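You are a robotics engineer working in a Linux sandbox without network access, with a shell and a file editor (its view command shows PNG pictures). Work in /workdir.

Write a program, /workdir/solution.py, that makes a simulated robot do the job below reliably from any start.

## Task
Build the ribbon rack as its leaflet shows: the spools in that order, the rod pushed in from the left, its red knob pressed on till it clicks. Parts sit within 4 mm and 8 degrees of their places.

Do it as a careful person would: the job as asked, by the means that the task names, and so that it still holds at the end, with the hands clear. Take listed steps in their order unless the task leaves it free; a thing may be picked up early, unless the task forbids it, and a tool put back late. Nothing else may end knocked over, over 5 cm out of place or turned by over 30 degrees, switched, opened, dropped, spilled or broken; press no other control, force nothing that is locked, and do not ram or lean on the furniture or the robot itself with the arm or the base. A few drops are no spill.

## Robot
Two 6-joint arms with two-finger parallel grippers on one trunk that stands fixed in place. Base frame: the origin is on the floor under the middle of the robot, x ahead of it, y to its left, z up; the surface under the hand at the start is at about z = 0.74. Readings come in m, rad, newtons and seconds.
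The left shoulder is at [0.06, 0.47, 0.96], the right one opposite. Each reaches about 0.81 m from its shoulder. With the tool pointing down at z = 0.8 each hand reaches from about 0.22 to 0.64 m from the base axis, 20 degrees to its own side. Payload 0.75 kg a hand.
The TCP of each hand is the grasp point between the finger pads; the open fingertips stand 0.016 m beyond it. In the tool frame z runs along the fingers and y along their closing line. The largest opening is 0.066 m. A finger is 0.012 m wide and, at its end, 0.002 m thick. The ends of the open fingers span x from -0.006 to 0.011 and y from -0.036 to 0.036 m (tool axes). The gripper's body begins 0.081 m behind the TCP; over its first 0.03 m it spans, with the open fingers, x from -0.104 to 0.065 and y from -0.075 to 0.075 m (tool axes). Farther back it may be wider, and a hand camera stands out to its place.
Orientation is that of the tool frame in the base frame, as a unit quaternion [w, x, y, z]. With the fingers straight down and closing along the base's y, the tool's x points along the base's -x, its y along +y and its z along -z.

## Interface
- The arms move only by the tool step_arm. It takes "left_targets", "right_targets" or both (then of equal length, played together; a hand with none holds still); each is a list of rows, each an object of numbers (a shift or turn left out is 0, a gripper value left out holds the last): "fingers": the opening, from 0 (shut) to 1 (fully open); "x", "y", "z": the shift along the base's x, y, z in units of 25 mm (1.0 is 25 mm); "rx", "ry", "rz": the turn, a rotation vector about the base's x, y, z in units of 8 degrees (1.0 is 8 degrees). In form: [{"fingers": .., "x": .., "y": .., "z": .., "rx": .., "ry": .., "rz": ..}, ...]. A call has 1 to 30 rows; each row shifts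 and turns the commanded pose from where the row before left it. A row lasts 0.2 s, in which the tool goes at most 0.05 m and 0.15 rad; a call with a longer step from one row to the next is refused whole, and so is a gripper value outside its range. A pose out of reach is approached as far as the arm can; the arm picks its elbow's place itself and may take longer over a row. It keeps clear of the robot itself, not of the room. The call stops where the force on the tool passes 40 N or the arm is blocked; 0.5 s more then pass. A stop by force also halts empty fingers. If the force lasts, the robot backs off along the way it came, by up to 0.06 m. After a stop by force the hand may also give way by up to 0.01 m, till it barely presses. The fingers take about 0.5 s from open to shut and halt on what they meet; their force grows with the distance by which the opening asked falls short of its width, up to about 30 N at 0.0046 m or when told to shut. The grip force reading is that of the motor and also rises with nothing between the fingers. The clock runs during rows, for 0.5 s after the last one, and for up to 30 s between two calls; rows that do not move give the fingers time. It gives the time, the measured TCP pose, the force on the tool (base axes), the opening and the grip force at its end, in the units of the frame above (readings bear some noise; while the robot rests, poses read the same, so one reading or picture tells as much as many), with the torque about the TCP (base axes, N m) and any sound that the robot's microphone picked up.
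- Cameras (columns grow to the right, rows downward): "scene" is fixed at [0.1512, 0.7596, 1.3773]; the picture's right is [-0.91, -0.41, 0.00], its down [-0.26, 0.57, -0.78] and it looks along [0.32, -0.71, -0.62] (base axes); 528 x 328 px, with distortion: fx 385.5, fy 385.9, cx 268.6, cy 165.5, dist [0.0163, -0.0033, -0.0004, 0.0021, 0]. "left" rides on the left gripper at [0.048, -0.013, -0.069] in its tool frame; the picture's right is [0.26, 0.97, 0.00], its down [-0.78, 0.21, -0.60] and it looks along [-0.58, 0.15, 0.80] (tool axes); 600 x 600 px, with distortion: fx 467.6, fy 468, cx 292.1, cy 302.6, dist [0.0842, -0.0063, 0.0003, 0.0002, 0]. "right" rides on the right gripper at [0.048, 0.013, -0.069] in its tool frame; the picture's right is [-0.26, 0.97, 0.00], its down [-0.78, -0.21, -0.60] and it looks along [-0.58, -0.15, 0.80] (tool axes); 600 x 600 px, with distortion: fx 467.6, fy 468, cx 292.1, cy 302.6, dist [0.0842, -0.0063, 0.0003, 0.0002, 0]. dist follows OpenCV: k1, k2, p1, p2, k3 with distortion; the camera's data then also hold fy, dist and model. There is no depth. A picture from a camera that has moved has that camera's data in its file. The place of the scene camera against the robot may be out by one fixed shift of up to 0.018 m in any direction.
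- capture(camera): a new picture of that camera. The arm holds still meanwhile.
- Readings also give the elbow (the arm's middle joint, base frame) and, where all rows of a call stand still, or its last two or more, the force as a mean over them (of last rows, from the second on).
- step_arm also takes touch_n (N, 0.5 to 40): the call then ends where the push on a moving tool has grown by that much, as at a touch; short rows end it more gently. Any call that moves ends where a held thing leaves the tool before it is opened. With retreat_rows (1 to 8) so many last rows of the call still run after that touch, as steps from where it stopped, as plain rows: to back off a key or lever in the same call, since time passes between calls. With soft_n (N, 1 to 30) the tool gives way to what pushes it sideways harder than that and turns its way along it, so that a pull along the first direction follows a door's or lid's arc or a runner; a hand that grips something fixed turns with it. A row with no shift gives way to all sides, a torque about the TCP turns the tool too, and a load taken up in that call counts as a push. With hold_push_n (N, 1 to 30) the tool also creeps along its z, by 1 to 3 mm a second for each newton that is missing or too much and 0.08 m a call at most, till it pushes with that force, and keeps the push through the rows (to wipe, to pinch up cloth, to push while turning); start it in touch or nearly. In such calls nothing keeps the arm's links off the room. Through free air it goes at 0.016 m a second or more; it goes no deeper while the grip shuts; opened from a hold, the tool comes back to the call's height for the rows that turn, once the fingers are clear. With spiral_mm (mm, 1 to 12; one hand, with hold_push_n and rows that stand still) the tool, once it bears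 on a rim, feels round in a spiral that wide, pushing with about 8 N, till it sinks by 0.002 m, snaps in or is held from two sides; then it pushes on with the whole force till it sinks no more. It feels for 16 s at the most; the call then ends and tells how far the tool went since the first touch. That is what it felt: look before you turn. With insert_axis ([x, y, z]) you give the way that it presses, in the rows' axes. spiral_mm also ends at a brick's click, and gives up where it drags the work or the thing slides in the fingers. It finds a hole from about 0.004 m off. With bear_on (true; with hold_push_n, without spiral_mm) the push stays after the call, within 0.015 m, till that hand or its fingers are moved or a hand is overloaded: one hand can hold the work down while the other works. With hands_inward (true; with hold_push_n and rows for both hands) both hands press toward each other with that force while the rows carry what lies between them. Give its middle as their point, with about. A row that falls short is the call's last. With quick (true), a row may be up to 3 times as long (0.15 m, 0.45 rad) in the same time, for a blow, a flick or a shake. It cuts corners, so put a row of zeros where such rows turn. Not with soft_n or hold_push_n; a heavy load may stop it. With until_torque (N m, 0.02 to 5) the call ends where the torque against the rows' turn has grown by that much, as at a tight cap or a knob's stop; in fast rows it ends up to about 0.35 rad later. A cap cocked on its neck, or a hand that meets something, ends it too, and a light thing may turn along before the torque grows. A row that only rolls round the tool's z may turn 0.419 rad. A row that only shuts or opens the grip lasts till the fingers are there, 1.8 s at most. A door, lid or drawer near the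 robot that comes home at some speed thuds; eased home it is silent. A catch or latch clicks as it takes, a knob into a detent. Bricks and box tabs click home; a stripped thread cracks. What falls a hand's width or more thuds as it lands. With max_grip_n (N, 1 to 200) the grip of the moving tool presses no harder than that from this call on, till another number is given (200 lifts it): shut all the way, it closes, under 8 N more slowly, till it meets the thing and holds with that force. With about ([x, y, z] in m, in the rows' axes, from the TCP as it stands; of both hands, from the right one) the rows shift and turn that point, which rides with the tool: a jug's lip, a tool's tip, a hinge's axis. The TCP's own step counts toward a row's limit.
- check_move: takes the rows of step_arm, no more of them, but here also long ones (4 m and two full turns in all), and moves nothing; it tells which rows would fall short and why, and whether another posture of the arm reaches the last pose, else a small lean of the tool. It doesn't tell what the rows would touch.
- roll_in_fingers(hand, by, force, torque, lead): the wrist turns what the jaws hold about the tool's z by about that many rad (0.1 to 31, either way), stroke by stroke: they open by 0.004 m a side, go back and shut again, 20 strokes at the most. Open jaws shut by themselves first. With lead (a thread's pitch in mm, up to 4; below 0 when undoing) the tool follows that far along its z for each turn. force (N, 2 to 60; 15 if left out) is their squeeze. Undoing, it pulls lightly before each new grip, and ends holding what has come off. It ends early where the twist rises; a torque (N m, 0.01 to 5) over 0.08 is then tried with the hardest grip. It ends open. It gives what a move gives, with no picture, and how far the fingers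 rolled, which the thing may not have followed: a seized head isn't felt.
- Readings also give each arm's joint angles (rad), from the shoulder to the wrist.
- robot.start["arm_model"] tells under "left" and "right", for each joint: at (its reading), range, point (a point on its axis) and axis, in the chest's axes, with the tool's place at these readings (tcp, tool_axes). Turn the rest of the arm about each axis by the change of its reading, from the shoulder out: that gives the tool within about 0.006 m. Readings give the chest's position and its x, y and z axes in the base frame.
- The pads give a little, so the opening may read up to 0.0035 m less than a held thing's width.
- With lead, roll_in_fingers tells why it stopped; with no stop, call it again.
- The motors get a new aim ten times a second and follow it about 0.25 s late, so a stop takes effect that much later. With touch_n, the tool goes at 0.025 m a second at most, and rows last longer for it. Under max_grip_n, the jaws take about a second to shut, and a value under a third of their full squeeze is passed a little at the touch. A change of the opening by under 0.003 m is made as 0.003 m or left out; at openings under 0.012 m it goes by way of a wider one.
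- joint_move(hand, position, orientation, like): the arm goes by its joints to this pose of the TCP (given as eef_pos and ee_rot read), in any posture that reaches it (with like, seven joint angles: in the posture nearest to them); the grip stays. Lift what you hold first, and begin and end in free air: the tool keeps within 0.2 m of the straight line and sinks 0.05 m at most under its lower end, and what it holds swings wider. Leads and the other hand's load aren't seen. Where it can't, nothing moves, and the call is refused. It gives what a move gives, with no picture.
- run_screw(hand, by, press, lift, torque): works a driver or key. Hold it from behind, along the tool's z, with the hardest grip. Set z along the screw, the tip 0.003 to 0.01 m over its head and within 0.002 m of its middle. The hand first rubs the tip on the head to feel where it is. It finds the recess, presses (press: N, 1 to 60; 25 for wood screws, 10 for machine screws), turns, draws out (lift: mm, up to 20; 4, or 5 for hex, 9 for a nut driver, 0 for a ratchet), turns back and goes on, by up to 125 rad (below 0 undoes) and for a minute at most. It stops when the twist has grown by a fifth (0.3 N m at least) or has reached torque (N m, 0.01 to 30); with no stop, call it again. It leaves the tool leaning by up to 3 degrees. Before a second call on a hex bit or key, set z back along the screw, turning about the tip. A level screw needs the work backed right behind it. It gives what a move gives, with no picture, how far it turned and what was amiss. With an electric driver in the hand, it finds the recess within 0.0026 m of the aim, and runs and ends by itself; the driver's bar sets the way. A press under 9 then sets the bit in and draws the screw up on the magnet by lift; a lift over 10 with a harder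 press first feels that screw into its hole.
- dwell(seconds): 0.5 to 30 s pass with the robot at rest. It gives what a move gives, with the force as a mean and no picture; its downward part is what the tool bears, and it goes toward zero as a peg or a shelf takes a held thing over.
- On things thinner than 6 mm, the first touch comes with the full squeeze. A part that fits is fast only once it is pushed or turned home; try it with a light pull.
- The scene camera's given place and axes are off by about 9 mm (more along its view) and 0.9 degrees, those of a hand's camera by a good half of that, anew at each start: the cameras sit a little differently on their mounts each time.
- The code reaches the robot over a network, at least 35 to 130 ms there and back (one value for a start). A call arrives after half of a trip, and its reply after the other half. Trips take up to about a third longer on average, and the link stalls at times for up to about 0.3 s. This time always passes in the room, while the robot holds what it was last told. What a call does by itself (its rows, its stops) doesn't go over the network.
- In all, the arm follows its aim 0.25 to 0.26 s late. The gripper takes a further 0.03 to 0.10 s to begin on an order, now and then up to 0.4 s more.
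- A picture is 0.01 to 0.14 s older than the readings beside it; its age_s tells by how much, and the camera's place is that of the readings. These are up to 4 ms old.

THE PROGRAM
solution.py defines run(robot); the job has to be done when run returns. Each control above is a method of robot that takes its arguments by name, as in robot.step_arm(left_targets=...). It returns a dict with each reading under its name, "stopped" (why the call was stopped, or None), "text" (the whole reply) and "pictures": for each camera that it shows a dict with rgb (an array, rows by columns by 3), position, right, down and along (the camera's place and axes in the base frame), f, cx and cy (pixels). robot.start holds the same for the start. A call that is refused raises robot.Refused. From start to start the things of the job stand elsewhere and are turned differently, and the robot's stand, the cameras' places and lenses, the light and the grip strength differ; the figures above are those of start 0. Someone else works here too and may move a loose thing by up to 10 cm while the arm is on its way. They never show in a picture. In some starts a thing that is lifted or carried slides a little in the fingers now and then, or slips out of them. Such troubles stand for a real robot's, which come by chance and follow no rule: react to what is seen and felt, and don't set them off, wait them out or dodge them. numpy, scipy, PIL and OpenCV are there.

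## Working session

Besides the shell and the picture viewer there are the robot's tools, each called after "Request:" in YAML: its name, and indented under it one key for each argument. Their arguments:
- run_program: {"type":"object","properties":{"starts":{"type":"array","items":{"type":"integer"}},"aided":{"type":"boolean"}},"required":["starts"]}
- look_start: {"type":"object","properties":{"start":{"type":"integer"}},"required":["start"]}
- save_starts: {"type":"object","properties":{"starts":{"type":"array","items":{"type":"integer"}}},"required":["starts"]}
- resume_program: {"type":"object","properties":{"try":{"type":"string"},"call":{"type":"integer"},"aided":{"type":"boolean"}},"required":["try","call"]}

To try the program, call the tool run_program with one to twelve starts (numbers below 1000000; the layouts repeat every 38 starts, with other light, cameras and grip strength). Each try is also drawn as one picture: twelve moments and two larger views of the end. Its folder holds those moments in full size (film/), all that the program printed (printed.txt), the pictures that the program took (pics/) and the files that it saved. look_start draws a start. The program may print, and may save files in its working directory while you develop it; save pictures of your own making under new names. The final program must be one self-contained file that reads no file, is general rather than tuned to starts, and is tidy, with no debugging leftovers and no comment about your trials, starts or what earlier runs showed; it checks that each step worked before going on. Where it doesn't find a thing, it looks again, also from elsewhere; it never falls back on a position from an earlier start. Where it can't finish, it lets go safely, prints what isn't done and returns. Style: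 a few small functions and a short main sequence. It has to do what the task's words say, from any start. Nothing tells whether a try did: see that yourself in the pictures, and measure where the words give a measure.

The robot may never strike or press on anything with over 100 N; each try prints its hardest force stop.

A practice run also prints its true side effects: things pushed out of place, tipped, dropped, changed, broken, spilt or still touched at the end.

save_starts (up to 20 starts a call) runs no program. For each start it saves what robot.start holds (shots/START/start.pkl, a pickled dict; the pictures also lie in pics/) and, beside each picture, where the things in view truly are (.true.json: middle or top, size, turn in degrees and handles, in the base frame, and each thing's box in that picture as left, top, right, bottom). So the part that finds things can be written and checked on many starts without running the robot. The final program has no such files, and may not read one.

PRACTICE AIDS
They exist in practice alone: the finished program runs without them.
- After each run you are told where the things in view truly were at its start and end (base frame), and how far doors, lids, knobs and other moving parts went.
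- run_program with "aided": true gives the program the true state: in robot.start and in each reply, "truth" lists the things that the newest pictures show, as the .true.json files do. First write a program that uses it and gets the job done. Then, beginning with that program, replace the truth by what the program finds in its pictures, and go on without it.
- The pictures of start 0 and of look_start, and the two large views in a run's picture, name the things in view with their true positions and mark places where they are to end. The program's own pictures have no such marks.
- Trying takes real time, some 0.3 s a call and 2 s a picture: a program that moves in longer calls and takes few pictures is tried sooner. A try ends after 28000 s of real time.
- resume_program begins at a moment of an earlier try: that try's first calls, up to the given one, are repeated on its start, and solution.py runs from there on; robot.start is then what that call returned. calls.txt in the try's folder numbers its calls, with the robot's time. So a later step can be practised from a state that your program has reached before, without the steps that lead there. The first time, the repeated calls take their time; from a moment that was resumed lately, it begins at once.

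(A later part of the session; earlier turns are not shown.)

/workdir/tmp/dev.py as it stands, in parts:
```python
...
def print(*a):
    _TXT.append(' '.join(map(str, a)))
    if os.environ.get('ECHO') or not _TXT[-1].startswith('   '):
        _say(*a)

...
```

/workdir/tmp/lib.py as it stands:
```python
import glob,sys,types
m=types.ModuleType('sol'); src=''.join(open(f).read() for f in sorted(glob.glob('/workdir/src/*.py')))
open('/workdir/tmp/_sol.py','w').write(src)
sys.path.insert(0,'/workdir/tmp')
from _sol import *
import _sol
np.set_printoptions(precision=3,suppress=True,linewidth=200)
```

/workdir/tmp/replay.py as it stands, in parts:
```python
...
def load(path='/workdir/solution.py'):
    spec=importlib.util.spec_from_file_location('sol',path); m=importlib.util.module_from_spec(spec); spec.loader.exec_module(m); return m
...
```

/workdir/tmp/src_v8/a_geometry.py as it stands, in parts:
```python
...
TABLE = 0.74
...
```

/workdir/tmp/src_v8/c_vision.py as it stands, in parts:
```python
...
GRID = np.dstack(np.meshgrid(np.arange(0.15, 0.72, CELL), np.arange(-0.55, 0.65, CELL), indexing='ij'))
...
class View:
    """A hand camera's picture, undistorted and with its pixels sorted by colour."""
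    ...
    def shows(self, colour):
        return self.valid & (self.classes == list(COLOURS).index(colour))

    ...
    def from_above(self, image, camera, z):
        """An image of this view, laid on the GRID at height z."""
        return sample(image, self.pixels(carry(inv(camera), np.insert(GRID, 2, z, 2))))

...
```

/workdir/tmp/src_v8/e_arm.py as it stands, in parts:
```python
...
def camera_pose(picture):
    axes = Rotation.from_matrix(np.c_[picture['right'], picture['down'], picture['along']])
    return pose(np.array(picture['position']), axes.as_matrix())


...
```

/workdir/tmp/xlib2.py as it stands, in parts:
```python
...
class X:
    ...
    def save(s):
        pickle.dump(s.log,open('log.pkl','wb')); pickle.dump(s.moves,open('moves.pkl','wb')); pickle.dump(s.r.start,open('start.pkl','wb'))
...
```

```bash
cd /workdir && sed -n 1230,1728p solution.py
```

```text
    def tool(self, x=0, y=0, z=0):
        """The tool's pose that brings the part to an offset from its goal, turned whichever way suits the grip."""
        return self.goal() @ shift(x, y, z) @ self.twin @ inv(self.part.local)

    def miss(self):
        """How far the part is off its goal, in mm along the goal's axes."""
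        return between(self.goal(), self.part.pose)[:3] / MM


def shut_off(bench, part):
    """Whether the hands might not get at a part where it lies, once the parts before it are in the rack."""
    built = [(other.kind.shape, bench.base.pose @ other.place) for other in bench.parts[:bench.parts.index(part)]]
    relief = Relief(bench, part, built)
    places = pose(MM * np.array(box((-3, 3), (-3, 3), [0]))) @ part.pose
    return np.min([relief.effort(arm, part.kind, places) for arm in bench.arms], (0, 2)).max() > GRAZE


def plan(bench, part, its_turn=True, by_table=True):
    """The next leg of the easiest way to get a part into the rack; before its turn, that ends on the table."""
    kind, relief = part.kind, Relief(bench, part)
    goal = bench.base.pose @ part.place @ shift(y=5 * np.sign(kind.entry[1]))
    take, fit, legs = {}, {}, []
    for arm in bench.arms:
        take[arm] = relief.effort(arm, kind, part.pose[None])[0]
        fit[arm] = relief.effort(arm, kind, goal[None], kind.final & (arm.side in kind.fitters))[0]
        fit[arm] += arm.strain(goal @ shift(*kind.entry) @ kind.grips) / 2
        costs = take[arm][:, None] + kind.unlike + fit[arm] + (0 if its_turn else np.inf)
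        legs.append(Leg(costs.min(), bench, part, arm, *np.unravel_index(costs.argmin(), costs.shape)))
    spots = relief.spots(kind, kind.rests[0]) if by_table and min(leg.cost for leg in legs) > 4 else []
    if len(spots):
        onward = np.inf
        for arm in bench.arms:
            finish = (kind.unlike + fit[arm]).min(1)
            onward = np.minimum(onward, (relief.effort(arm, kind, spots, np.isfinite(finish)) + finish).min(1))
        for arm in bench.arms:
            fetch = take[arm][:, None] + kind.unlike
            costs = fetch.min(0) + relief.effort(arm, kind, spots, np.isfinite(fetch.min(0))) + onward[:, None] + 3
            spot, leave = np.unravel_index(costs.argmin(), costs.shape)
            legs.append(Leg(costs.min(), bench, part, arm, fetch[:, leave].argmin(), leave, spots[spot]))
    leg = min(legs, key=lambda leg: leg.cost)
    if leg.cost == np.inf:
        raise Trouble(f'no hand can get at the {part.name}')
    return leg


def plan_rest(bench, arm):
    """The leg that lays an arm's load on the table again, upright if the grip allows it."""
    part, relief = arm.load, Relief(bench, arm.load)
    for rest in part.kind.rests:
        spots = relief.spots(part.kind, rest)
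        costs = relief.effort(arm, part.kind, spots, part.kind.unlike[arm.hold] == 0) if len(spots) else [np.inf]
        if np.min(costs) < np.inf:
            spot, leave = np.unravel_index(costs.argmin(), costs.shape)
            return Leg(costs.min(), bench, part, arm, arm.hold, leave, spots[spot])
    raise Trouble(f'there is no room to lay the {part.name} down')


def plan_pass(bench, bar):
    """The leg that holds out a fallen bar, and the grip by which the other hand takes it a quarter turn on."""
    relief, holds, plans = Relief(bench, bar), BAR.grips, []
    spots = (shift(400, 0, 930) @ turn('z', [[-90], [90]]) @ turn('y', range(0, 360, 15))).reshape(-1, 4, 4)
    tools, face, along = spots[:, None] @ holds, np.rint(holds[:, 2, 2]), holds[:, 1, 3]
    pairs = (face[:, None] == face + 1) & (abs(along[:, None] - along) > 0.09) & (abs(holds[:, :3, 1]).max(1) > 0.999)
    for giver, taker in (bench.arms, bench.arms[::-1]):
        give, take = (arm.strain(tools) + 100 * (1 + tools[..., :3, 2] @ unit(np.array([0, arm.sign, 1])))
                      for arm in (giver, taker))
        give += relief.effort(giver, BAR, bar.pose[None])
        costs = np.where(pairs, give[..., None] + take[:, None], np.inf)
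        spot, hold, grip = np.unravel_index(costs.argmin(), costs.shape)
        plans.append((Leg(costs.min(), bench, bar, giver, hold, hold, spots[spot]), taker, grip))
    best = min(plans, key=lambda plan: plan[0].cost)
    if best[0].cost == np.inf:
        raise Trouble('no hand can get at the fallen bar')
    return best


# ---------------------------------------------------------------- handling

def follow_rack(bench, arm, view):
    """Updates the rack's pose from a view; tells whether any of it was seen where it is believed to be."""
    base, seen = bench.base, False
    for part in [part for part in bench.known() if base in (part, part.parent)]:
        part.stir(*((0.7, 0.3) if part is base else (0.2, 0.3)))
        seen |= bench.observe(arm, view, part, loose=None if seen else base).match > 0
    return seen


def sight(bench, arm, part, mm, degrees):
    """Takes a picture to check and refine where a resting part is."""
    view = arm.look()
    bench.note_bare(arm, view)
    follow_rack(bench, arm, view)
    part.stir(mm, degrees)
    if not bench.observe(arm, view, part, 0.35, loose=part).match:
        raise Trouble(f'the {part.name} is not where it was expected')


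def sight_load(bench, part):
    """Checks how a part sits in the hand: first with the other hand's camera, if that watches, then with its own.

    Tells whether the part and whether the rack showed.
    """
    part.stir(1, 1.5)
    load = rack = False
    for arm in [arm for arm in bench.active() if not arm.load] + [part.parent]:
        view = arm.look()
        rack |= follow_rack(bench, arm, view)
        load |= bench.observe(arm, view, part, 0.45, loose=None if load else part).match > 0
    return load, rack


def grasp(bench, arm, part, index):
    """Closes a hand on a part, guided by two pictures on the way."""
    grip, width = part.kind.grips[index], part.kind.widths[index]
    arm.travel(part.pose @ grip @ shift(z=-75))
    sight(bench, arm, part, 5, 5)
    arm.glide(part.pose @ grip @ shift(z=-34), opening=width + PLAY)
    sight(bench, arm, part, 1, 1)
    arm.feed(part.pose @ grip, -arm.pose[:3, 2])
    if between(arm.pose, part.pose @ grip)[2] > 6 * MM:
        raise Trouble(f'the fingers did not get round the {part.name}')
    arm.grip(0)
    if not -0.004 < arm.opening - width < 0.002:
        raise Trouble(f'the {part.name} was not gripped')
    part.attach(arm)
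    part.loosen(doubt(part.local, PAD, (0.5, 2, 0.7), (2, 1, 2)))
    part.tie(arm, inv(grip), doubt(part.local, PAD, (20, 0.3, 20), (1.5, 20, 1)))
    arm.load, arm.hold, part.handled, part.fell = part, index, True, None


def let_go(arm):
    """Eases off and opens the fingers a little."""
    arm.load = None
    arm.glide(arm.pose)
    arm.grip(arm.opening + PLAY)


def withdraw(arm):
    """Lets go and draws the fingers back."""
    let_go(arm)
    arm.glide(arm.pose @ shift(z=-30), speed=6)
    arm.glide(arm.pose @ shift(z=-45), opening=WIDEST)


def lodge(bench, part, out=0, up=0):
    """Takes it that a part is in the rack: in its place, or so many mm left of it or above it."""
    place = part.place @ shift(y=out, z=up)
    part.reset(bench.base, place, doubt(place, place, 0.7, 0.3))
    part.stir(0.7, 1.5)


def leave(bench, part, up=0):
    """Lets go of a part that is in the rack."""
    arm = part.parent
    lodge(bench, part, up=up)
    withdraw(arm)


def set_down(bench, leg):
    """Lowers the load onto the table."""
    arm, part = leg.arm, leg.part
    arm.travel(leg.tool(z=30))
    sight_load(bench, part)
    arm.glide(leg.tool(z=6))
    arm.glide(leg.tool(z=-2), speed=4, touching=True)
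    part.suppose(leg.spot, 3, 3)
    withdraw(arm)
    sight(bench, arm, part, 1, 1)


def pick_up(bench, leg):
    """Takes a part and lifts it; out of the rack, it is drawn the way that it went in."""
    arm, part, entry = leg.arm, leg.part, leg.part.kind.entry
    way = bench.base.pose[:3, :3] @ (entry + 12 * unit(entry)) if part.parent else (0, 0, 30)
    bench.use(arm)
    grasp(bench, arm, part, leg.take)
    arm.glide(shift(*way) @ arm.pose, speed=8)


def fetch(bench, part):
    """Takes a part with the hand that is to fit it, by way of the table if that hand cannot reach it."""
    for _ in range(3):
        leg = plan(bench, part)
        pick_up(bench, leg)
        if leg.spot is None:
            return leg
        set_down(bench, leg)
    raise Trouble(f'the {part.name} could not be passed to the hand that fits it')


def roll_over(bench, bar):
    """Turns a fallen bar by a quarter toward upright: one hand passes it to the other, which lays it down."""
    leg, taker, grip = plan_pass(bench, bar)
    pick_up(bench, leg)
    leg.arm.travel(leg.tool())
    grasp(bench, taker, bar, grip)
    withdraw(leg.arm)
    bench.use(taker)
    set_down(bench, plan_rest(bench, taker))


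def fetch_early(bench):
    """Brings to the front the parts that the growing rack would shut off."""
    for part in bench.parts:
        if part.local is not None and shut_off(bench, part):
            bench.locate(part)
            if shut_off(bench, part):
                leg = plan(bench, part, its_turn=False)
                pick_up(bench, leg)
                set_down(bench, leg)


def watch(bench, leg, y=0):
    """Turns the idle hand's camera on the load's way, y mm left of its place."""
    arm = bench.right if leg.arm is bench.left else bench.left
    point = (leg.goal() @ shift(y=y, z=15))[:3, 3]
    arm.travel(arm.vantage(point, 0.34, -50 * arm.sign, tilt=15, shun=leg.arm.pose))


def approach(bench, leg, aside=0, watched=0):
    """Carries the load till it hovers over its place, or so many mm left of it. A moved rack is looked for."""
    for _ in range(3):
        bench.use(leg.arm)
        leg.arm.travel(leg.arm.raised(leg.tool(y=aside)))
        watch(bench, leg, watched)
        load, rack = sight_load(bench, leg.part)
        if not load or leg.arm.strain(leg.tool()) == np.inf:
            raise Trouble(f'the {leg.part.name} has slipped in the fingers')
        if rack:
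            return
        bench.locate(bench.base)
    raise Trouble('the rack is not where it was expected')


# ---------------------------------------------------------------- fitting

def wiggle(leg, axis, radius, touching=False):
    """Moves the load round in a circle while it keeps pushing along an axis of the rack."""
    if radius:
        ring = np.insert(arc((0, 0), radius, 0, 360, 13) + [(0, 0)], axis, leg.miss()[axis] - 2, 1)
        leg.arm.send(leg.arm.rows([leg.arm.joints(leg.tool(*point)) for point in ring]), touching)


def sink(bench, leg):
    """Lowers the load into its place, wiggling it where it is held up inside; gives how high it is left."""
    arm, part = leg.arm, leg.part
    for radius in (0, 3, 5):
        wiggle(leg, 2, radius, touching=True)
        arm.feed(leg.tool(z=-2), leg.goal()[:3, 2], part.kind.entry[2] + 2, part.local)
        sight_load(bench, part)
        height = part.height_over(leg.goal())
        if height < part.kind.slack:
            return 0
        if not part.inside(leg.goal()):
            break
    return height


def put(bench, leg):
    """Sets a plate, the bar or a spool into its place. Once inside it is not drawn out, lest it lift the rack."""
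    arm, part, rim = leg.arm, leg.part, leg.part.kind.entry[2]
    approach(bench, leg)
    for _ in range(5):
        arm.glide(leg.tool(z=rim + 14), speed=10)
        sight_load(bench, part)
        height = sink(bench, leg)
        if part.inside(leg.goal()):
            return leave(bench, part, height)
    arm.glide(leg.tool(z=rim + 14), speed=10)
    raise Trouble(f'the {part.name} does not go into its place')


def reseat(bench, part):
    """Takes hold of a part that has been left standing high in its place, and works it down."""
    leg = plan(bench, part, by_table=False)
    bench.use(leg.arm)
    grasp(bench, leg.arm, part, leg.take)
    watch(bench, leg)
    sight_load(bench, part)
    leave(bench, part, sink(bench, leg))


def advance(bench, leg, out):
    """Feeds the rod on till its head is so many mm out; tells whether it got there.

    A tip that catches may slide the rack. It is wiggled in growing circles while the push is kept up.
    """
    arm = leg.arm
    arm.glide(leg.tool(y=out, z=0.5), speed=5)
    for radius in (0, 2, 3.5):
        wiggle(leg, 1, radius)
        bench.base.stir(2, 0.5)
        sight_load(bench, leg.part)
        if leg.miss()[1] < out + 6:
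            return True
    arm.glide(leg.tool(y=leg.miss()[1] + 20), speed=5)
    return False


def push_home(bench, leg):
    """Lets go of the rod, so that its tip is free to find the last hole, and pushes on its head with shut fingers."""
    def move(out, rise=0):
        arm.glide(leg.goal() @ shift(y=out, z=rise) @ behind, speed=4)

    def gap():
        return (inv(leg.goal()) @ arm.pose @ inv(behind))[1, 3] / MM

    arm, rod, start = leg.arm, leg.part, leg.miss()[1]
    behind = shift(y=15.5) @ leg.twin @ ROD.grips[leg.take]
    lodge(bench, rod, start)
    let_go(arm)
    move(start + 8)
    arm.grip(0)
    for rise in (0, -4, 4):
        for out in [out for out in (82, 46, 9, -2) if out < gap() - 8]:
            move(out, rise)
            lodge(bench, rod, max(0, gap()))
            bench.base.stir(2, 0.5)
            for looking in bench.active():
                follow_rack(bench, looking, looking.look())
            if gap() > out + 5:
                break
        else:
            return withdraw(arm)
        move(gap() + 16)
    raise Trouble('the rod does not go home')


def thread(bench, leg):
    """Pushes the rod in from the left, hole by hole, while the other hand's camera watches."""
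    arm, rod, entry = leg.arm, leg.part, ROD.entry[1]
    approach(bench, leg, entry + 32, watched=40)
    for gap, rise in [(32, 10), (18, 0)]:
        arm.glide(leg.tool(y=entry + gap, z=rise))
        sight_load(bench, rod)
    arm.feed(leg.tool(y=entry - 4, z=0.5), leg.goal()[:3, 1], 6, rod.local @ shift(y=-201))
    if not all(advance(bench, leg, out) for out in (180, 154, 118)):
        arm.glide(leg.tool(y=entry + 15), speed=6)
        raise Trouble('the rod catches on its way')
    watch(bench, leg, -80)
    if advance(bench, leg, 82):
        advance(bench, leg, 46)
    push_home(bench, leg)


def squeeze(bench, starts, force):
    """Both hands press toward each other along the rod with a force; gives how much nearer they have come."""
    def closed():
        return (starts[0] - starts[1] - bench.left.pose + bench.right.pose)[:3, 3] @ way

    way = bench.base.pose[:3, 1]
    rows = [arm.rows([arm.joints(pose(-arm.sign * way * closed() / 2) @ start) + arm.give(-arm.sign * way * force)])
            for arm, start in zip(bench.arms, starts)]
    left, right = (some + [{}] * (max(map(len, rows)) - len(some)) for some in rows)
    reply = bench.robot.step_arm(left_targets=left, right_targets=right)
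    for arm in bench.arms:
        arm.take_in(reply, touching=True)
    if reply['stopped']:
        raise Trouble(f'the arms stopped: {reply["stopped"]}')
    return closed()


def click(bench):
    """Presses harder step by step till the knob is heard to click, then tries it with a light pull."""
    starts = [arm.pose for arm in bench.arms]
    for force in range(2, 21, 2):
        squeeze(bench, starts, force)
        if 'snap' in bench.right.heard or 'click' in bench.right.heard:
            eased_off, pulled, _ = (squeeze(bench, starts, force) for force in (0, -3, 0))
            return eased_off - pulled < 3 * MM
    squeeze(bench, starts, 0)
    return False


def press(bench, leg):
    """Presses the knob onto the rod's tip while the left hand holds the rod's head."""
    arm, knob, rod, entry = leg.arm, leg.part, bench.parts[-2], KNOB.entry[1]
    approach(bench, leg, entry - 35)
    arm.glide(leg.tool(y=entry - 35, z=8))
    costs = Relief(bench, rod).effort(bench.left, ROD, rod.pose[None] @ shift(y=5), ROD.final)
    grasp(bench, bench.left, rod, costs.argmin())
    try:
        for ahead, rise in [(0, 0.8), (0, 0.8), (1.5, 1.5), (-1.5, 1.5), (0, -1)]:
            arm.glide(leg.tool(y=entry - 15), speed=6)
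            sight_load(bench, knob)
            arm.heard = ''
            arm.feed(leg.tool(ahead, -3, rise), -leg.goal()[:3, 1], -entry - 3, knob.local)
            if leg.miss()[1] > entry + 1.5 and click(bench):
                return leave(bench, knob)
        raise Trouble('the knob does not click')
    except Trouble:
        arm.glide(leg.tool(y=entry - 15), speed=6)
        raise
    finally:
        leave(bench, rod)


# ---------------------------------------------------------------- the job

def rack_views(bench):
    """Pictures of the rack: from where the hands are, then from other sides."""
    for arm in bench.active():
        yield arm, arm.look()
    for arm, aside, heading in [(None, 0, 0), (bench.left, 0.05, -60), (bench.right, -0.05, 60), (None, 0, -30)]:
        point = bench.base.middle() + (0, aside, 0)
        arm = arm or bench.nearer(point)
        yield arm, bench.peer(arm, point, 0.27, heading)


def verify(bench):
    """Looks at the rack till its newest part has been seen in its place, and no other out of it."""
    base, doubtful, seen = bench.base, bench.fitted(), set()
    base.stir(2, 1)
    for arm, view in rack_views(bench):
        base.stir(0.7, 0.3)
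        fit = bench.observe(arm, view, base, loose=base)
        if not fit.match:
            if fit.share > 0.3:
                bench.locate(base)
            continue
        for part in doubtful:
            part.stir(1, 1.5)
            fit = bench.observe(arm, view, part, loose=part)
            if fit.match:
                seen.add(part)
            if fit.match or fit.share > 0.5:
                part.seated = bool(fit.match) and part.lies_at(base.pose @ part.place)
        doubtful = [part for part in doubtful if not part.seated]
        if not doubtful:
            return
    for part in doubtful:
        print(f'The {part.name} was not seen in its place.')
        if part not in seen and not pinned(bench, part):
            part.fall()


def recover(bench):
    """After a failed step, lays down what a hand still holds and draws the fingers back."""
    for arm in bench.arms:
        with suppress(Trouble):
            arm.send([{}])
            if arm.load and arm.opening > arm.load.kind.widths[arm.hold] - 4 * MM:
                bench.use(arm)
                set_down(bench, plan_rest(bench, arm))
        with suppress(Trouble):
            if arm.load:
                arm.load.fall()
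            if arm.opening < WIDEST - 5 * MM:
                withdraw(arm)


def pinned(bench, part):
    """Whether a part is in the rack and cannot be taken out again."""
    pins = {PLATE: (BAR, ROD), BAR: (), SPOOL: (ROD,), ROD: (KNOB,), KNOB: (KNOB,)}[part.kind]
    return part.parent is bench.base and any(other.kind in pins for other in bench.fitted())


def build_in(bench, part):
    """Finds, fetches and fits a part. One that has fallen into its place, or stands high in it, stays there."""
    if part.parent is None:
        bench.locate(part)
        if part.kind is not KNOB and part.lies_at(bench.base.pose @ part.place):
            return part.attach(bench.base)
    while part.kind is BAR and part.pose[2, 2] < 0.7:
        roll_over(bench, part)
    if part.inside(bench.base.pose @ part.place):
        return reseat(bench, part)
    {ROD: thread, KNOB: press}.get(part.kind, put)(bench, fetch(bench, part))


def next_part(bench, early):
    """Looks over the work so far and gives the first part that is still to be fitted, if there is one."""
    if bench.base.local is None:
        bench.survey()
    if bench.fitted():
        verify(bench)
    elif early:
        fetch_early(bench)
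    return next((part for part in bench.parts if not (part.seated or pinned(bench, part))), None)


def run(robot):
    bench, tried = Bench(robot), []
    for count in range(len(STEPS) + 12):
        try:
            part = next_part(bench, early=count < 4)
            if part is None or tried.count(part) == 6:
                break
            tried.append(part)
            build_in(bench, part)
        except (Trouble, robot.Refused) as trouble:
            print('Trouble:', trouble)
            recover(bench)
    for arm in bench.arms:
        with suppress(Trouble):
            arm.park(aside=0.2)
    missing = [part.name for part in bench.parts if not part.seated]
    print('Not seen in place: ' + ', '.join(missing) if missing else 'The rack is built.')
```

```bash
cd /workdir && ls runs/042_start3090 runs/042_start3090/pics | head -60; cat tmp/pp.py; cat tmp/dev.py; cat tmp/main_lim.py; cat mk.sh; ls tmp
```

```text
runs/042_start3090:
calls.txt
film
film.png
pics
printed.txt
solution.py

runs/042_start3090/pics:
000_left.json
000_left.png
000_right.json
000_right.png
000_scene.json
000_scene.png
001_left.json
001_left.png
002_right.json
002_right.png
007_left.json
007_left.png
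010_left.json
010_left.png
013_left.json
013_left.png
016_left.json
016_left.png
021_right.json
021_right.png
023_right.json
023_right.png
026_right.json
026_right.png
029_right.json
029_right.png
033_left.json
033_left.png
037_right.json
037_right.png
041_left.json
041_left.png
045_right.json
045_right.png
049_left.json
049_left.png
052_left.json
052_left.png
054_left.json
054_left.png
057_left.json
057_left.png
059_left.json
059_left.png
063_right.json
063_right.png
067_left.json
067_left.png
070_right.json
070_right.png
074_left.json
"""pp.py RUN "[numbers]" cols scale [crop]: the program's own pictures"""
import sys, glob, cv2, numpy as np
run=sys.argv[1]; calls=eval(sys.argv[2]); cols=int(sys.argv[3]); sc=float(sys.argv[4])
x0,y0,w,h=eval(sys.argv[5]) if len(sys.argv)>5 else (0,0,600,600)
ims=[]
for c in calls:
    f=glob.glob(f'../runs/{run}/pics/{c:03d}_*.png')[0]
    im=cv2.imread(f)[::-1,::-1]
    im=np.clip(im*(225/np.percentile(im,97)),0,255).astype(np.uint8)
    im=cv2.resize(im[y0:y0+h,x0:x0+w],None,fx=sc,fy=sc,interpolation=cv2.INTER_AREA if sc<1 else cv2.INTER_CUBIC)
    cv2.putText(im,f.split('/')[-1][:-4],(4,18),0,0.6,(0,0,255),2); ims.append(im)
while len(ims)%cols: ims.append(ims[0]*0)
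cv2.imwrite('a.png',np.vstack([np.hstack(ims[i:i+cols]) for i in range(0,len(ims),cols)]))


# ================================================================ development harness
import pickle, time, os
np.set_printoptions(precision=2, suppress=True, linewidth=220)
_LOG = []
_say = print
_TXT = []


def print(*a):
    _TXT.append(' '.join(map(str, a)))
    if os.environ.get('ECHO') or not _TXT[-1].startswith('   '):
        _say(*a)

_STATE = dict(n=0, clock=0, truth=[], t0=time.time())


class _Robot:
    def __init__(s, r):
        s.r, s.start, s.Refused = r, r.start, r.Refused
        _LOG.append(('start', {}, s.strip(r.start)))

    def strip(s, reply):
        out = {k: v for k, v in reply.items() if k != 'pictures'}
        out['pictures'] = {c: {**p, 'rgb': cv2.imencode('.png', p['rgb'])[1]} for c, p in reply.get('pictures', {}).items() if c != 'scene'}
        return out

    def __getattr__(s, name):
        def call(**kw):
            if _STATE['clock'] > globals().get('LIMIT', 1700):
                raise SystemError('dev time limit')
            reply = getattr(s.r, name)(**kw)
            _LOG.append((name, kw, s.strip(reply)))
            _STATE['clock'] = reply.get('clock', _STATE['clock'])
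            if reply.get('truth') is not None and name == 'capture':
                _STATE['truth'] = reply['truth']
            if reply.get('stopped') or 'out of reach' in reply['text'] or reply.get('heard'):
                print('!!', len(_LOG) - 1, name, reply.get('stopped'), [l for l in reply['text'].split('\n') if not l.startswith(('left', 'right', 'chest', 'clock'))])
            return reply
        return call


_CENTRE = {id(BASE): ((0, 0, 22), 'ribbon rack base'), id(PLATE): ((-18.5, 0, -12), 'end plate'), id(BAR): ((0, 0, 0), 'measuring bar'),
           id(SPOOL): ((0, 0, 0), 'ribbon spool'), id(ROD): ((0, -96, 0), 'ribbon rod'), id(KNOB): ((0, 0, 0), 'rod knob')}


def _err(part):
    if part.local is None:
        return ''
    c, name = _CENTRE[id(part.kind)]
    p = carry(part.pose, np.array([c]) * MM)[0]
    ts = [t for t in _STATE['truth'] if t['name'] == name]
    y = part.pose[:3, 1]
    out = 'at %s yaw %.1f' % ((p * 1e3).round(1), np.degrees(np.arctan2(y[1], y[0])))
    if ts:
        t = min(ts, key=lambda t: norm(t['centre'] - p))
        out += ' ERR %s (yaw %s tilt %s)' % (((p - t['centre']) * 1e3).round(1), t['yaw'], t['tilt'])
    return out


def _draw(view):
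    if not hasattr(view, 'im'):
        view.im = np.clip(view.rgb[..., ::-1] * (215 / np.percentile(view.rgb, 97)), 0, 255).astype(np.uint8).copy()
    return view.im


_view_init = View.__init__
_VIEWS = []


def _view(self, picture):
    _view_init(self, picture)
    self.n = len(_LOG) - 1
    self.tag = ''
    _flush()
    _VIEWS.append(self)


def _flush():
    while _VIEWS:
        v = _VIEWS.pop()
        im = _draw(v)[::-1, ::-1].copy()
        cv2.putText(im, f'{v.n} {v.tag}', (4, 18), 0, 0.55, (255, 255, 255), 1)
        cv2.imwrite(f'ov_{_STATE["n"]:03d}.jpg', im, [cv2.IMWRITE_JPEG_QUALITY, 88])
        _STATE['n'] += 1


View.__init__ = _view
_fit_init = Fit.__init__
_LAST = {}


def _fit(self, view, shape, colour, guess, spread, screens=()):
    t = time.time()
    _fit_init(self, view, shape, colour, guess, spread, screens)
    _LAST.update(fit=self, match=self.outline, guess=guess, dt=time.time() - t)
    self.m0, self.guess, self.args = self.match, guess, (view, shape, self.pose, screens)
    if colour == 'black':
        print('   fingers match %.2f' % self.match, between(guess, self.pose) * ([1e3] * 3 + [57.3] * 3))


Fit.__init__ = _fit
_observe = Bench.observe


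def _obs(self, arm, view, part, *a, **k):
    f = _observe(self, arm, view, part, *a, **k)
    if f.share:
        col = (0, 255, 0) if f.match > 0.65 else (0, 255, 255) if f.match else (0, 0, 255)
        for u in Edges(*f.args).pixels:
            cv2.circle(_draw(view), tuple(np.round(u * 8).astype(int)), 5, col, -1, cv2.LINE_AA, 3)
        view.tag += f'{part.name.split()[0]}:{f.m0:.2f} '
        print('   ov%d #%d %s %-16s %s m %.2f d %.2f sh %.2f su %.0f step %s %s' % (_STATE['n'], view.n, arm.side[0], part.name, 'ok' if f.match else 'NO', f.m0, f.detail, f.share, f.surprise,
              (between(f.guess, f.pose) * ([1e3] * 3 + [57.3] * 3)).round(1), _err(part)))
    return f


Bench.observe = _obs


def _trace(name, show=lambda *a, **k: ''):
    f = globals()[name]

    def g(*a, **k):
        print('   == %s #%d t=%.0f %s' % (name, len(_LOG) - 1, _STATE['clock'], show(*a, **k)))
        return f(*a, **k)
    globals()[name] = g


def _tilt(T):
    return 'tcp %s yaw %.0f tilt %.0f lean %.0f' % ((T[:3, 3] * 1e3).round(0), heading_of(-T[:3, 0]), -np.arcsin(T[2, 0]) / DEG, np.arcsin(T[2, 1]) / DEG)


_trace('grasp', lambda b, arm, part, i, *a: f'{arm.side} {part.name} w {part.kind.widths[i]} ' + _tilt(part.pose @ part.kind.grips[i]))
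_trace('verify')
_trace('recover')
for _n in ('put', 'set_down', 'thread', 'press'):
    if _n in globals():
        _trace(_n, lambda b, leg: f'{leg.arm.side} {leg.part.name} ' + _tilt(leg.tool()))
_run = run


def run(robot):
    try:
        _run(_Robot(robot))
    finally:
        _flush()
        open('log.txt', 'w').write('\n'.join(_TXT) + '\n')
        pickle.dump(_LOG, open('log.pkl', 'wb'))
        print('calls', len(_LOG), 'clock', _STATE['clock'], 'real', round(time.time() - _STATE['t0']), 'cpu', round(time.process_time()))


def _frames(b):
    return [b.left, b.right, b.left.camera, b.right.camera, b.base] + b.parts


def _dump(b):
    fs = _frames(b)
    state = [{k: (('frame', fs.index(v)) if isinstance(v, Frame) else v) for k, v in f.__dict__.items()
              if k not in ('belief', 'robot', 'kind', 'block', 'place')} for f in fs]
    pickle.dump(dict(frames=state, spread=b.belief.spread, bare=b.bare, start=_LOG[0][2], offset=_OFF[0]), open('ck_%03d.pkl' % (len(_LOG) - 1 + _OFF[0]), 'wb'))


def _restore(b):
    d = pickle.load(open(RESUME, 'rb'))
    fs = _frames(b)
    for f, s in zip(fs, d['frames']):
        f.__dict__.update({k: fs[v[1]] if isinstance(v, tuple) and v[:1] == ('frame',) else v for k, v in s.items()})
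    b.belief.spread[:], b.bare = d['spread'], d['bare']


_OFF = [0]
RESUME = globals().get('RESUME')
if RESUME:
    Bench.survey = _restore
    _OFF[0] = int(RESUME[-7:-4])
    _robot_init = _Robot.__init__

    def _ri(s, r):
        st = pickle.load(open(RESUME, 'rb'))['start']
        s.r, s.Refused = r, r.Refused
        s.start = {**st, 'pictures': {c: {**p, 'rgb': cv2.imdecode(p['rgb'], 1)} for c, p in st['pictures'].items()}}
        _LOG.append(('start', {}, st))
    _Robot.__init__ = _ri
_locate = Bench.locate


def _loc(b, part):
    print('   == locate #%d t=%.0f %s' % (len(_LOG) - 1, _STATE['clock'], part.name))
    _dump(b)
    return _locate(b, part)


Bench.locate = _loc
LIMIT = 4000
#!/bin/bash
# usage: mk.sh [extra main]  -> dev build
cd /workdir; cat src/*.py $1 tmp/dev.py > solution.py; python3 -m py_compile solution.py && wc -l solution.py
_sol.py
a.png
armfit.py
b.png
b1.png
b2.png
base_cal.pkl
basefit.py
basefit2.py
cc.py
chk.py
cl.py
cls.py
col.py
dev.py
dims.py
dims2.py
ds.pkl
ds.py
e1.py
e10.py
e11.py
e12.py
e2.py
e3.py
e30.py
e31.py
e32.py
e4.py
e5.py
e6.py
e7.py
e8.py
e9.py
ed.py
f1.py
fd.py
ff.py
ff2.py
final_v1.py
final_v2.py
final_v3.py
fingfit.py
fr.py
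hb.py
hs.py
k2.py
kin.py
knob.png
kp.py
lb.py
lf.py
lib.py
main_a.py
main_b.py
main_bar.py
main_drop.py
main_exp.py
main_f.py
main_flip.py
main_high.py
main_k.py
main_lim.py
main_map.py
main_r.py
main_res.py
main_survey.py
main_wig.py
mont.py
mv.py
off.py
ov.py
pl.py
plate.png
platefit.py
pp.py
replay.py
rod.png
rp
shapes.py
show.py
sl.py
sm.py
spool.png
src_v1
src_v2
src_v3
src_v4
src_v5
src_v6
src_v7
src_v8
st.py
t1.py
t2.py
t3.py
t_pass.py
tab.py
vis.py
xlib.py
xlib2.py
zoom.py
zz.py
```

```bash
cd /workdir/tmp && python3 pp.py 042_start3090 "[2,21,23,26,29,37,45,63,70]" 3 0.62
```

```text
(no output)
```

View /workdir/tmp/a.png

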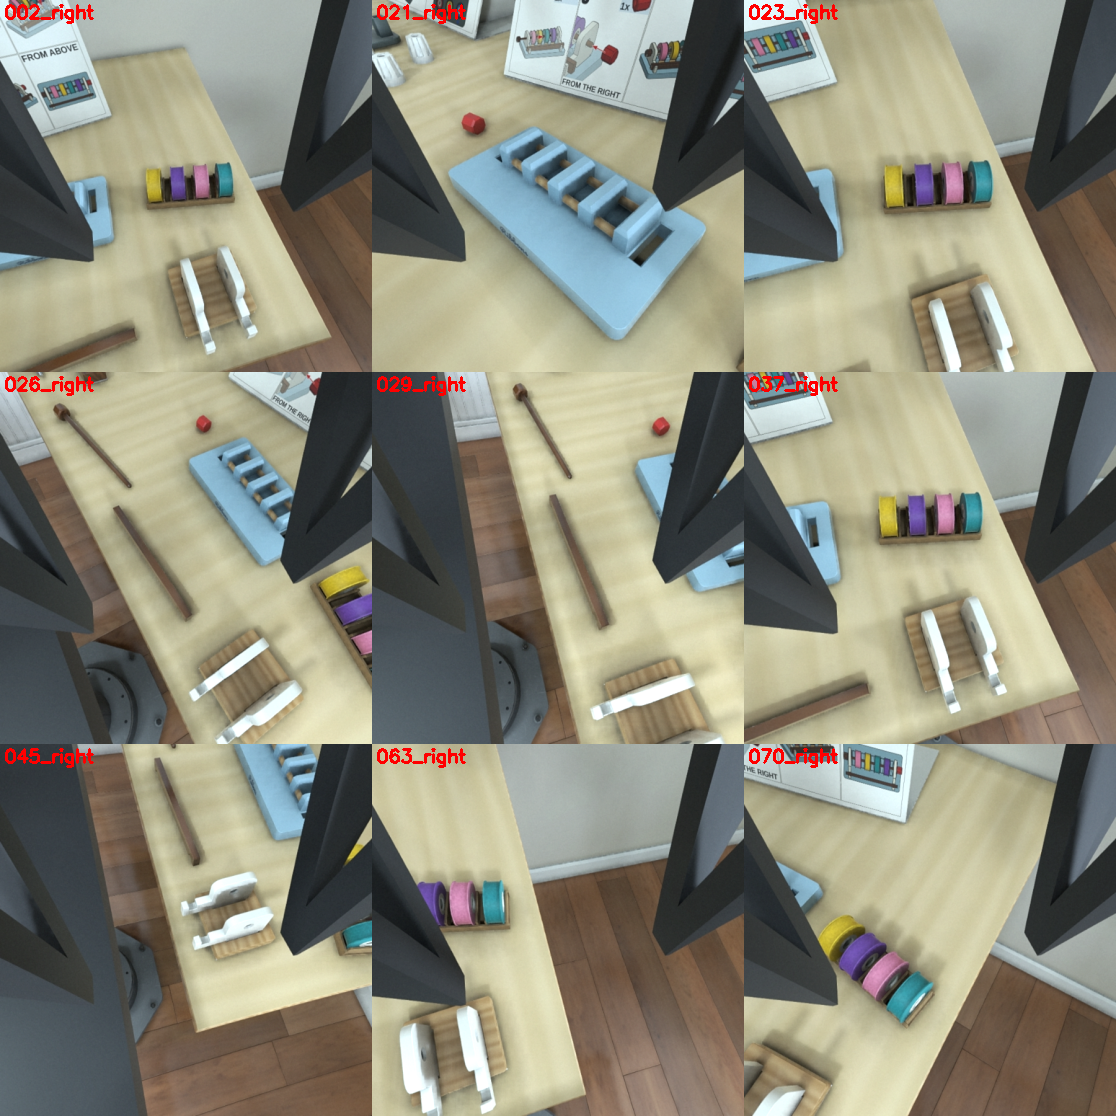

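```bash
cd /workdir/tmp && cat replay.py; cat cls.py; cat off.py | head -60; head -30 ../runs/042_start3090/calls.txt; cat ../runs/042_start3090/pics/002_right.json
```

```text
"""replay.py RUN [solution]: runs the program on the recorded replies, in /workdir/tmp/rp"""
import sys,pickle,cv2,os,glob,importlib.util,numpy as np
class Refused(Exception): pass
class End(BaseException): pass
def dec(r):
    r=dict(r); r['pictures']={c:{**p,'rgb':cv2.imdecode(p['rgb'],1)} for c,p in r.get('pictures',{}).items()}; return r
class R:
    Refused=Refused
    def __init__(s,L): s.L=L; s.i=0; s.start=dec(L[0][2])
    def __getattr__(s,name):
        def call(**kw):
            if name=='capture':
                j=s.i+1
                while j<len(s.L) and s.L[j][0]!='capture': j+=1
                if j>=len(s.L): raise End()
                if s.L[j][1]!=kw: print('CAMERA MISMATCH at',j); raise End()
                s.i=j; return dec(s.L[j][2])
            if s.i+1>=len(s.L): raise End()
            if s.L[s.i+1][0]=='capture':
                j=s.i
                while s.L[j][0]=='capture': j-=1
                return dec(s.L[j][2])
            s.i+=1; return dec(s.L[s.i][2])
        return call
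def load(path='/workdir/solution.py'):
    spec=importlib.util.spec_from_file_location('sol',path); m=importlib.util.module_from_spec(spec); spec.loader.exec_module(m); return m
if __name__=='__main__':
    L=pickle.load(open(sys.argv[1]+'/log.pkl','rb'))
    m=load(*map(os.path.abspath,sys.argv[2:3]))
    os.makedirs('/workdir/tmp/rp',exist_ok=True); os.chdir('/workdir/tmp/rp')
    for f in glob.glob('ov_*'): os.remove(f)
    try: m.run(R(L))
    except End: print('end of log')
from vis import *
COLOURS = {
    'table': (0, 0, -0.1, .04, .05, .35), 'wood': (.11, .11, -.3, .04, .07, .3), 'brown': (.17, .02, -.7, .07, .1, .25),
    'white': (-.09, -.18, 0, .04, .06, .4), 'black': (-.08, -.2, -1.1, .08, .08, .25), 'blue': (-.28, -.3, -.15, .07, .07, .4),
    'teal': (-.8, -.23, -.5, .2, .08, .4), 'purple': (.2, -.72, -.5, .1, .16, .4), 'pink': (.34, -.36, -.15, .1, .09, .35),
    'yellow': (.07, .75, -.3, .07, .25, .4), 'red': (.78, -.17, -.65, .18, .1, .35)}
def classify(v):
    l=v.log; f=np.stack([l[...,0]-l[...,1],l[...,1]-l[...,2],l.mean(2)],-1)
    tan=(np.abs(f[...,0]-0.16)<0.09)&(np.abs(f[...,1]-0.33)<0.11)&(f[...,2]>4.4)&(v.rgb[...,0]<250)
    f=f-np.median(f[tan],0); v.f3=f
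    cost=[]
    for c in COLOURS.values():
        d=(f-c[:3])/c[3:]; d[...,:2]=np.where((v.rgb[...,:2]>250)&(d[...,:2]<0),0,d[...,:2])
        cost.append((d*d).sum(-1)+2*np.log(np.prod(c[3:])))
    v.cls=np.argmin(cost,0)
PAL=np.array([(150,200,220),(40,130,230),(20,50,110),(255,255,255),(0,0,0),(230,180,120),(130,130,0),(160,40,110),(200,150,255),(0,220,255),(0,0,220)],np.uint8)
def mask(v,c): return (np.where(v.cls==list(COLOURS).index(c),1,-1)*v.free).astype(np.float32)
if __name__=='__main__':
    import pickle; from mont import mont
    ims=[]
    for s,h in ((3,'right'),(7,'right'),(12,'right'),(13,'right'),(14,'right'),(17,'left'),(5,'left'),(9,'left')):
        v=View(pickle.load(open(f'/workdir/shots/{s}/start.pkl','rb'))['pictures'][h]); classify(v); ims+=[v.rgb[...,::-1],PAL[v.cls]]
    for run,i in (('006_start8',16),('006_start8',20),('005_start1',25),('007_start8',20)):
        e=pickle.load(open(f'/workdir/runs/{run}/log.pkl','rb'))[i]; v=View(e[2]['pictures'][e[1]]); classify(v); ims+=[v.rgb[...,::-1],PAL[v.cls]]
    cv2.imwrite('a.png',mont(ims,6,0.5))
"""offline bench from a checkpoint"""
from lib import *
import pickle,glob,time
from replay import dec
class Fake:
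    Refused=Exception
    def __init__(s,L): s.L=L; s.start=dec(L[0][2]); s.i=0
    def capture(s,camera): return dec(s.L[s.i][2])
_C={}
def bench_at(run,i):
    """the bench as of the last checkpoint before call i, and the view of call i"""
    if run not in _C: _C.clear(); _C[run]=pickle.load(open(f'/workdir/runs/{run}/log.pkl','rb'))
    L=_C[run]
    ck=max(f for f in glob.glob(f'/workdir/runs/{run}/ck_*.pkl') if int(f.split('_')[-1][:-4])<i) if i<1000 else None
    ck=max((int(f.split('_')[-1][:-4]),f) for f in glob.glob(f'/workdir/runs/{run}/ck_*.pkl') if int(f.split('_')[-1][:-4])<i)[1]
    r=Fake(L); b=Bench(r); d=pickle.load(open(ck,'rb'))
    fs=[b.left,b.right,b.left.camera,b.right.camera,b.base]+b.parts
    for f,s in zip(fs,d['frames']): f.__dict__.update({k: fs[v[1]] if isinstance(v,tuple) and v[:1]==('frame',) else v for k,v in s.items()})
    b.belief.spread[:],b.bare=d['spread'],d['bare']
    r.i=i; arm=b.left if L[i][1]['camera']=='left' else b.right
    for a in b.arms: a.parked=a is not arm
    return b,arm,arm.look()
def show(b,arm,view,part,fell=False):
    if not fell: part.fell=None
    for p in b.known():
        if p is not part: b.observe(arm,view,p)
    for n,(rest,area) in enumerate(part.rests()):
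        for T in candidates(view,arm.camera.pose,part,[],rest,area):
            part.suppose(T,40,30); f=b.fit_part(arm,view,part)[0]
            print(' rest',n,(T[:3,3]*1e3).round(),'->',((arm.camera.pose@f.pose)[:3,3]*1e3).round(),'outline %.2f detail %.2f apart %.2f share %.2f su %.0f prod %.2f'%(f.outline,f.detail,f.apart,f.share,f.surprise,f.outline*f.detail*f.apart))
    part.forget()
if __name__=='__main__':
    b,arm,view=bench_at(sys.argv[1],int(sys.argv[2]))
    show(b,arm,view,b.parts[int(sys.argv[3])])
1 0.1 s capture
2 8.7 s capture
3 19.1 s step_arm
4 21.3 s step_arm
5 21.4 s capture
6 32.1 s step_arm
7 32.2 s capture
8 39.4 s step_arm
9 39.6 s capture
10 49.6 s step_arm
11 49.7 s capture
12 60.7 s step_arm
13 66.3 s step_arm
14 66.4 s capture
15 71.1 s step_arm
16 71.2 s capture
17 78.2 s step_arm
18 78.3 s capture
19 87.2 s step_arm
20 87.3 s capture
21 98.9 s step_arm
22 103.6 s step_arm
23 103.7 s capture
24 116.0 s step_arm
25 120.5 s step_arm
26 120.6 s capture
27 127.7 s step_arm
28 130.5 s step_arm
29 130.6 s capture
30 138.5 s step_arm
{"position": [0.2234, -0.0857, 1.1335], "right": [0.2503, 0.9679, -0.0202], "down": [0.7836, -0.1902, 0.5914], "along": [0.5686, -0.1638, -0.8061], "f": 467.6, "cx": 292.1, "cy": 302.6, "fy": 468.0, "dist": [0.0842, -0.0063, 0.0003, 0.0002, 0], "model": "radial", "age_s": 0.031}
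```

```bash
cd /workdir/tmp && cat lib.py; cat > cv.py <<'EOF'
"""cv.py RUN "[numbers]": pictures and their classes"""
from lib import *
import sys, glob, json
PAL=np.array([(150,200,220),(40,130,230),(20,50,110),(255,255,255),(0,0,0),(230,180,120),(130,130,0),(160,40,110),(200,150,255),(0,220,255),(0,0,220)],np.uint8)
def pic(f):
    d=json.load(open(f[:-4]+'.json')); d['rgb']=cv2.imread(f)[...,::-1].copy(); return d
if __name__=='__main__':
    run=sys.argv[1]; ims=[]
    for c in eval(sys.argv[2]):
        f=glob.glob(f'../runs/{run}/pics/{c:03d}_*t.png')[0]
        v=View(pic(f)); log=v.log
        tint = np.dstack([log[..., 0] - log[..., 1], log[..., 1] - log[..., 2], log.mean(2)])
        usual = np.array([0.16, 0.33, 5.0])
        table = (abs(tint - usual) < (0.09, 0.11, 0.6)).all(2) & (v.rgb[..., 0] < 250)
        print(f, table.mean().round(3), np.median(tint[table],0).round(3), np.median(tint[v.shows('table')],0).round(3))
        ims.append(np.vstack([v.rgb[::-1,::-1,::-1],PAL[v.classes][::-1,::-1]]))
    cv2.imwrite('a.png',cv2.resize(np.hstack(ims),None,fx=0.55,fy=0.55,interpolation=cv2.INTER_AREA))
EOF
python3 cv.py 042_start3090 "[2,26,37,45]"
```

```text
import glob,sys,types
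m=types.ModuleType('sol'); src=''.join(open(f).read() for f in sorted(glob.glob('/workdir/src/*.py')))
open('/workdir/tmp/_sol.py','w').write(src)
sys.path.insert(0,'/workdir/tmp')
from _sol import *
import _sol
np.set_printoptions(precision=3,suppress=True,linewidth=200)
../runs/042_start3090/pics/002_right.png 0.038 [0.13  0.246 4.544] [0.174 0.208 4.466]
../runs/042_start3090/pics/026_right.png 0.031 [0.116 0.248 4.655] [0.124 0.206 4.559]
../runs/042_start3090/pics/037_right.png 0.036 [0.129 0.246 4.619] [0.156 0.202 4.593]
../runs/042_start3090/pics/045_right.png 0.035 [0.16  0.242 4.503] [0.193 0.195 4.47 ]
```

View /workdir/tmp/a.png

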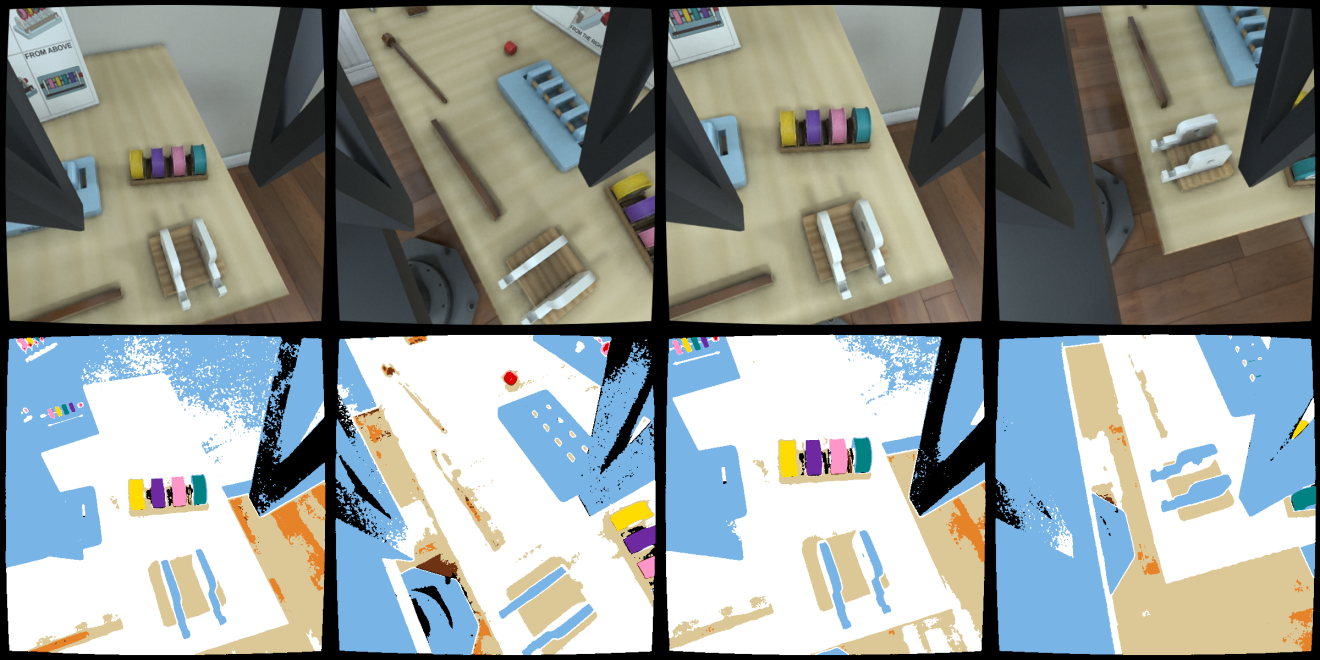

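```bash
cd /workdir/tmp && cat > cast.py <<'EOF'
from cv import *
seen={}
for f in sorted(glob.glob('../runs/*/pics/000_*t.png')+glob.glob('../shots/*/pics/*t.png')):
    parts=f.split('/'); s=parts[2].split('start')[-1]; side='left' if 'left' in parts[-1] else 'right'
    seen.setdefault((int(s),side),f)
out=[]
for (s,side),f in sorted(seen.items()):
    p=pic(f); v=View(p); log=v.log
    tint = np.dstack([log[..., 0] - log[..., 1], log[..., 1] - log[..., 2], log.mean(2)])
    cam=camera_pose(p)
    ab=v.from_above(tint,cam,TABLE); ok=v.from_above(v.valid,cam,TABLE)>0.99
    ok&=(GRID[...,0]>0.24)&(GRID[...,0]<0.6)&(GRID[...,1]>-0.2)&(GRID[...,1]<0.35)&(ab[...,2]>4.3)
    t=ab[ok]; m=np.median(t,0)
    share=(abs(t-m)<(0.04,0.05,0.35)).all(1).mean()
    out.append((s,side=='left',*m,share,len(t)))
out=np.array(out); np.save('cast.npy',out)
print(len(out)); print(np.percentile(out[:,2:],[0,1,5,25,50,75,95,99,100],axis=0)); print(out[:,2:5].std(0), np.corrcoef(out[:,2:5].T))
d=abs(out[:,2:5]-(0.16,0.33,5.0))/(0.09,0.11,0.6)
for i in np.argsort(-d.max(1))[:12]: print(out[i])
EOF
python3 cast.py
```

```text
292
[[     nan      nan      nan      nan     0.  ]
 [     nan      nan      nan      nan     0.  ]
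 [     nan      nan      nan      nan   601.05]
 [     nan      nan      nan      nan  4882.75]
 [     nan      nan      nan      nan 11254.  ]
 [     nan      nan      nan      nan 15888.25]
 [     nan      nan      nan      nan 21529.6 ]
 [     nan      nan      nan      nan 22547.39]
 [     nan      nan      nan      nan 23082.  ]]
[nan nan nan] [[nan nan nan]
 [nan nan nan]
 [nan nan nan]]
[900012.         0.        -0.119      0.017      5.029      0.546   1934.   ]
[2027.       0.      -0.081    0.045    5.079    0.055 2327.   ]
[900002.         0.         0.162      0.045      4.776      0.003    794.   ]
[1049.       0.       0.096    0.05     4.558    0.127  795.   ]
[3085.       0.       0.047    0.097    5.011    0.001 1758.   ]
[  13.       0.       0.105    0.126    5.142    0.004 2131.   ]
[1072.       0.       0.085    0.138    5.088    0.065 2215.   ]
[  20.       0.       0.054    0.157    4.892    0.019 2374.   ]
[ 3090.        0.        0.019     0.186     5.055     0.698 13279.   ]
[3092.       0.       0.103    0.163    5.226    0.001 6658.   ]
[900010.         0.         0.295      0.307      5.145      0.673   5096.   ]
[ 1040.        1.        0.087     0.195     5.265     0.602 17490.   ]
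numpy/_core/fromnumeric.py:3860: RuntimeWarning: Mean of empty slice.
  return _methods._mean(a, axis=axis, dtype=dtype,
numpy/_core/_methods.py:136: RuntimeWarning: invalid value encountered in divide
  ret = um.true_divide(
/workdir/tmp/cast.py:14: RuntimeWarning: Mean of empty slice.
  share=(abs(t-m)<(0.04,0.05,0.35)).all(1).mean()
numpy/_core/_methods.py:144: RuntimeWarning: invalid value encountered in scalar divide
  ret = ret.dtype.type(ret / rcount)
```

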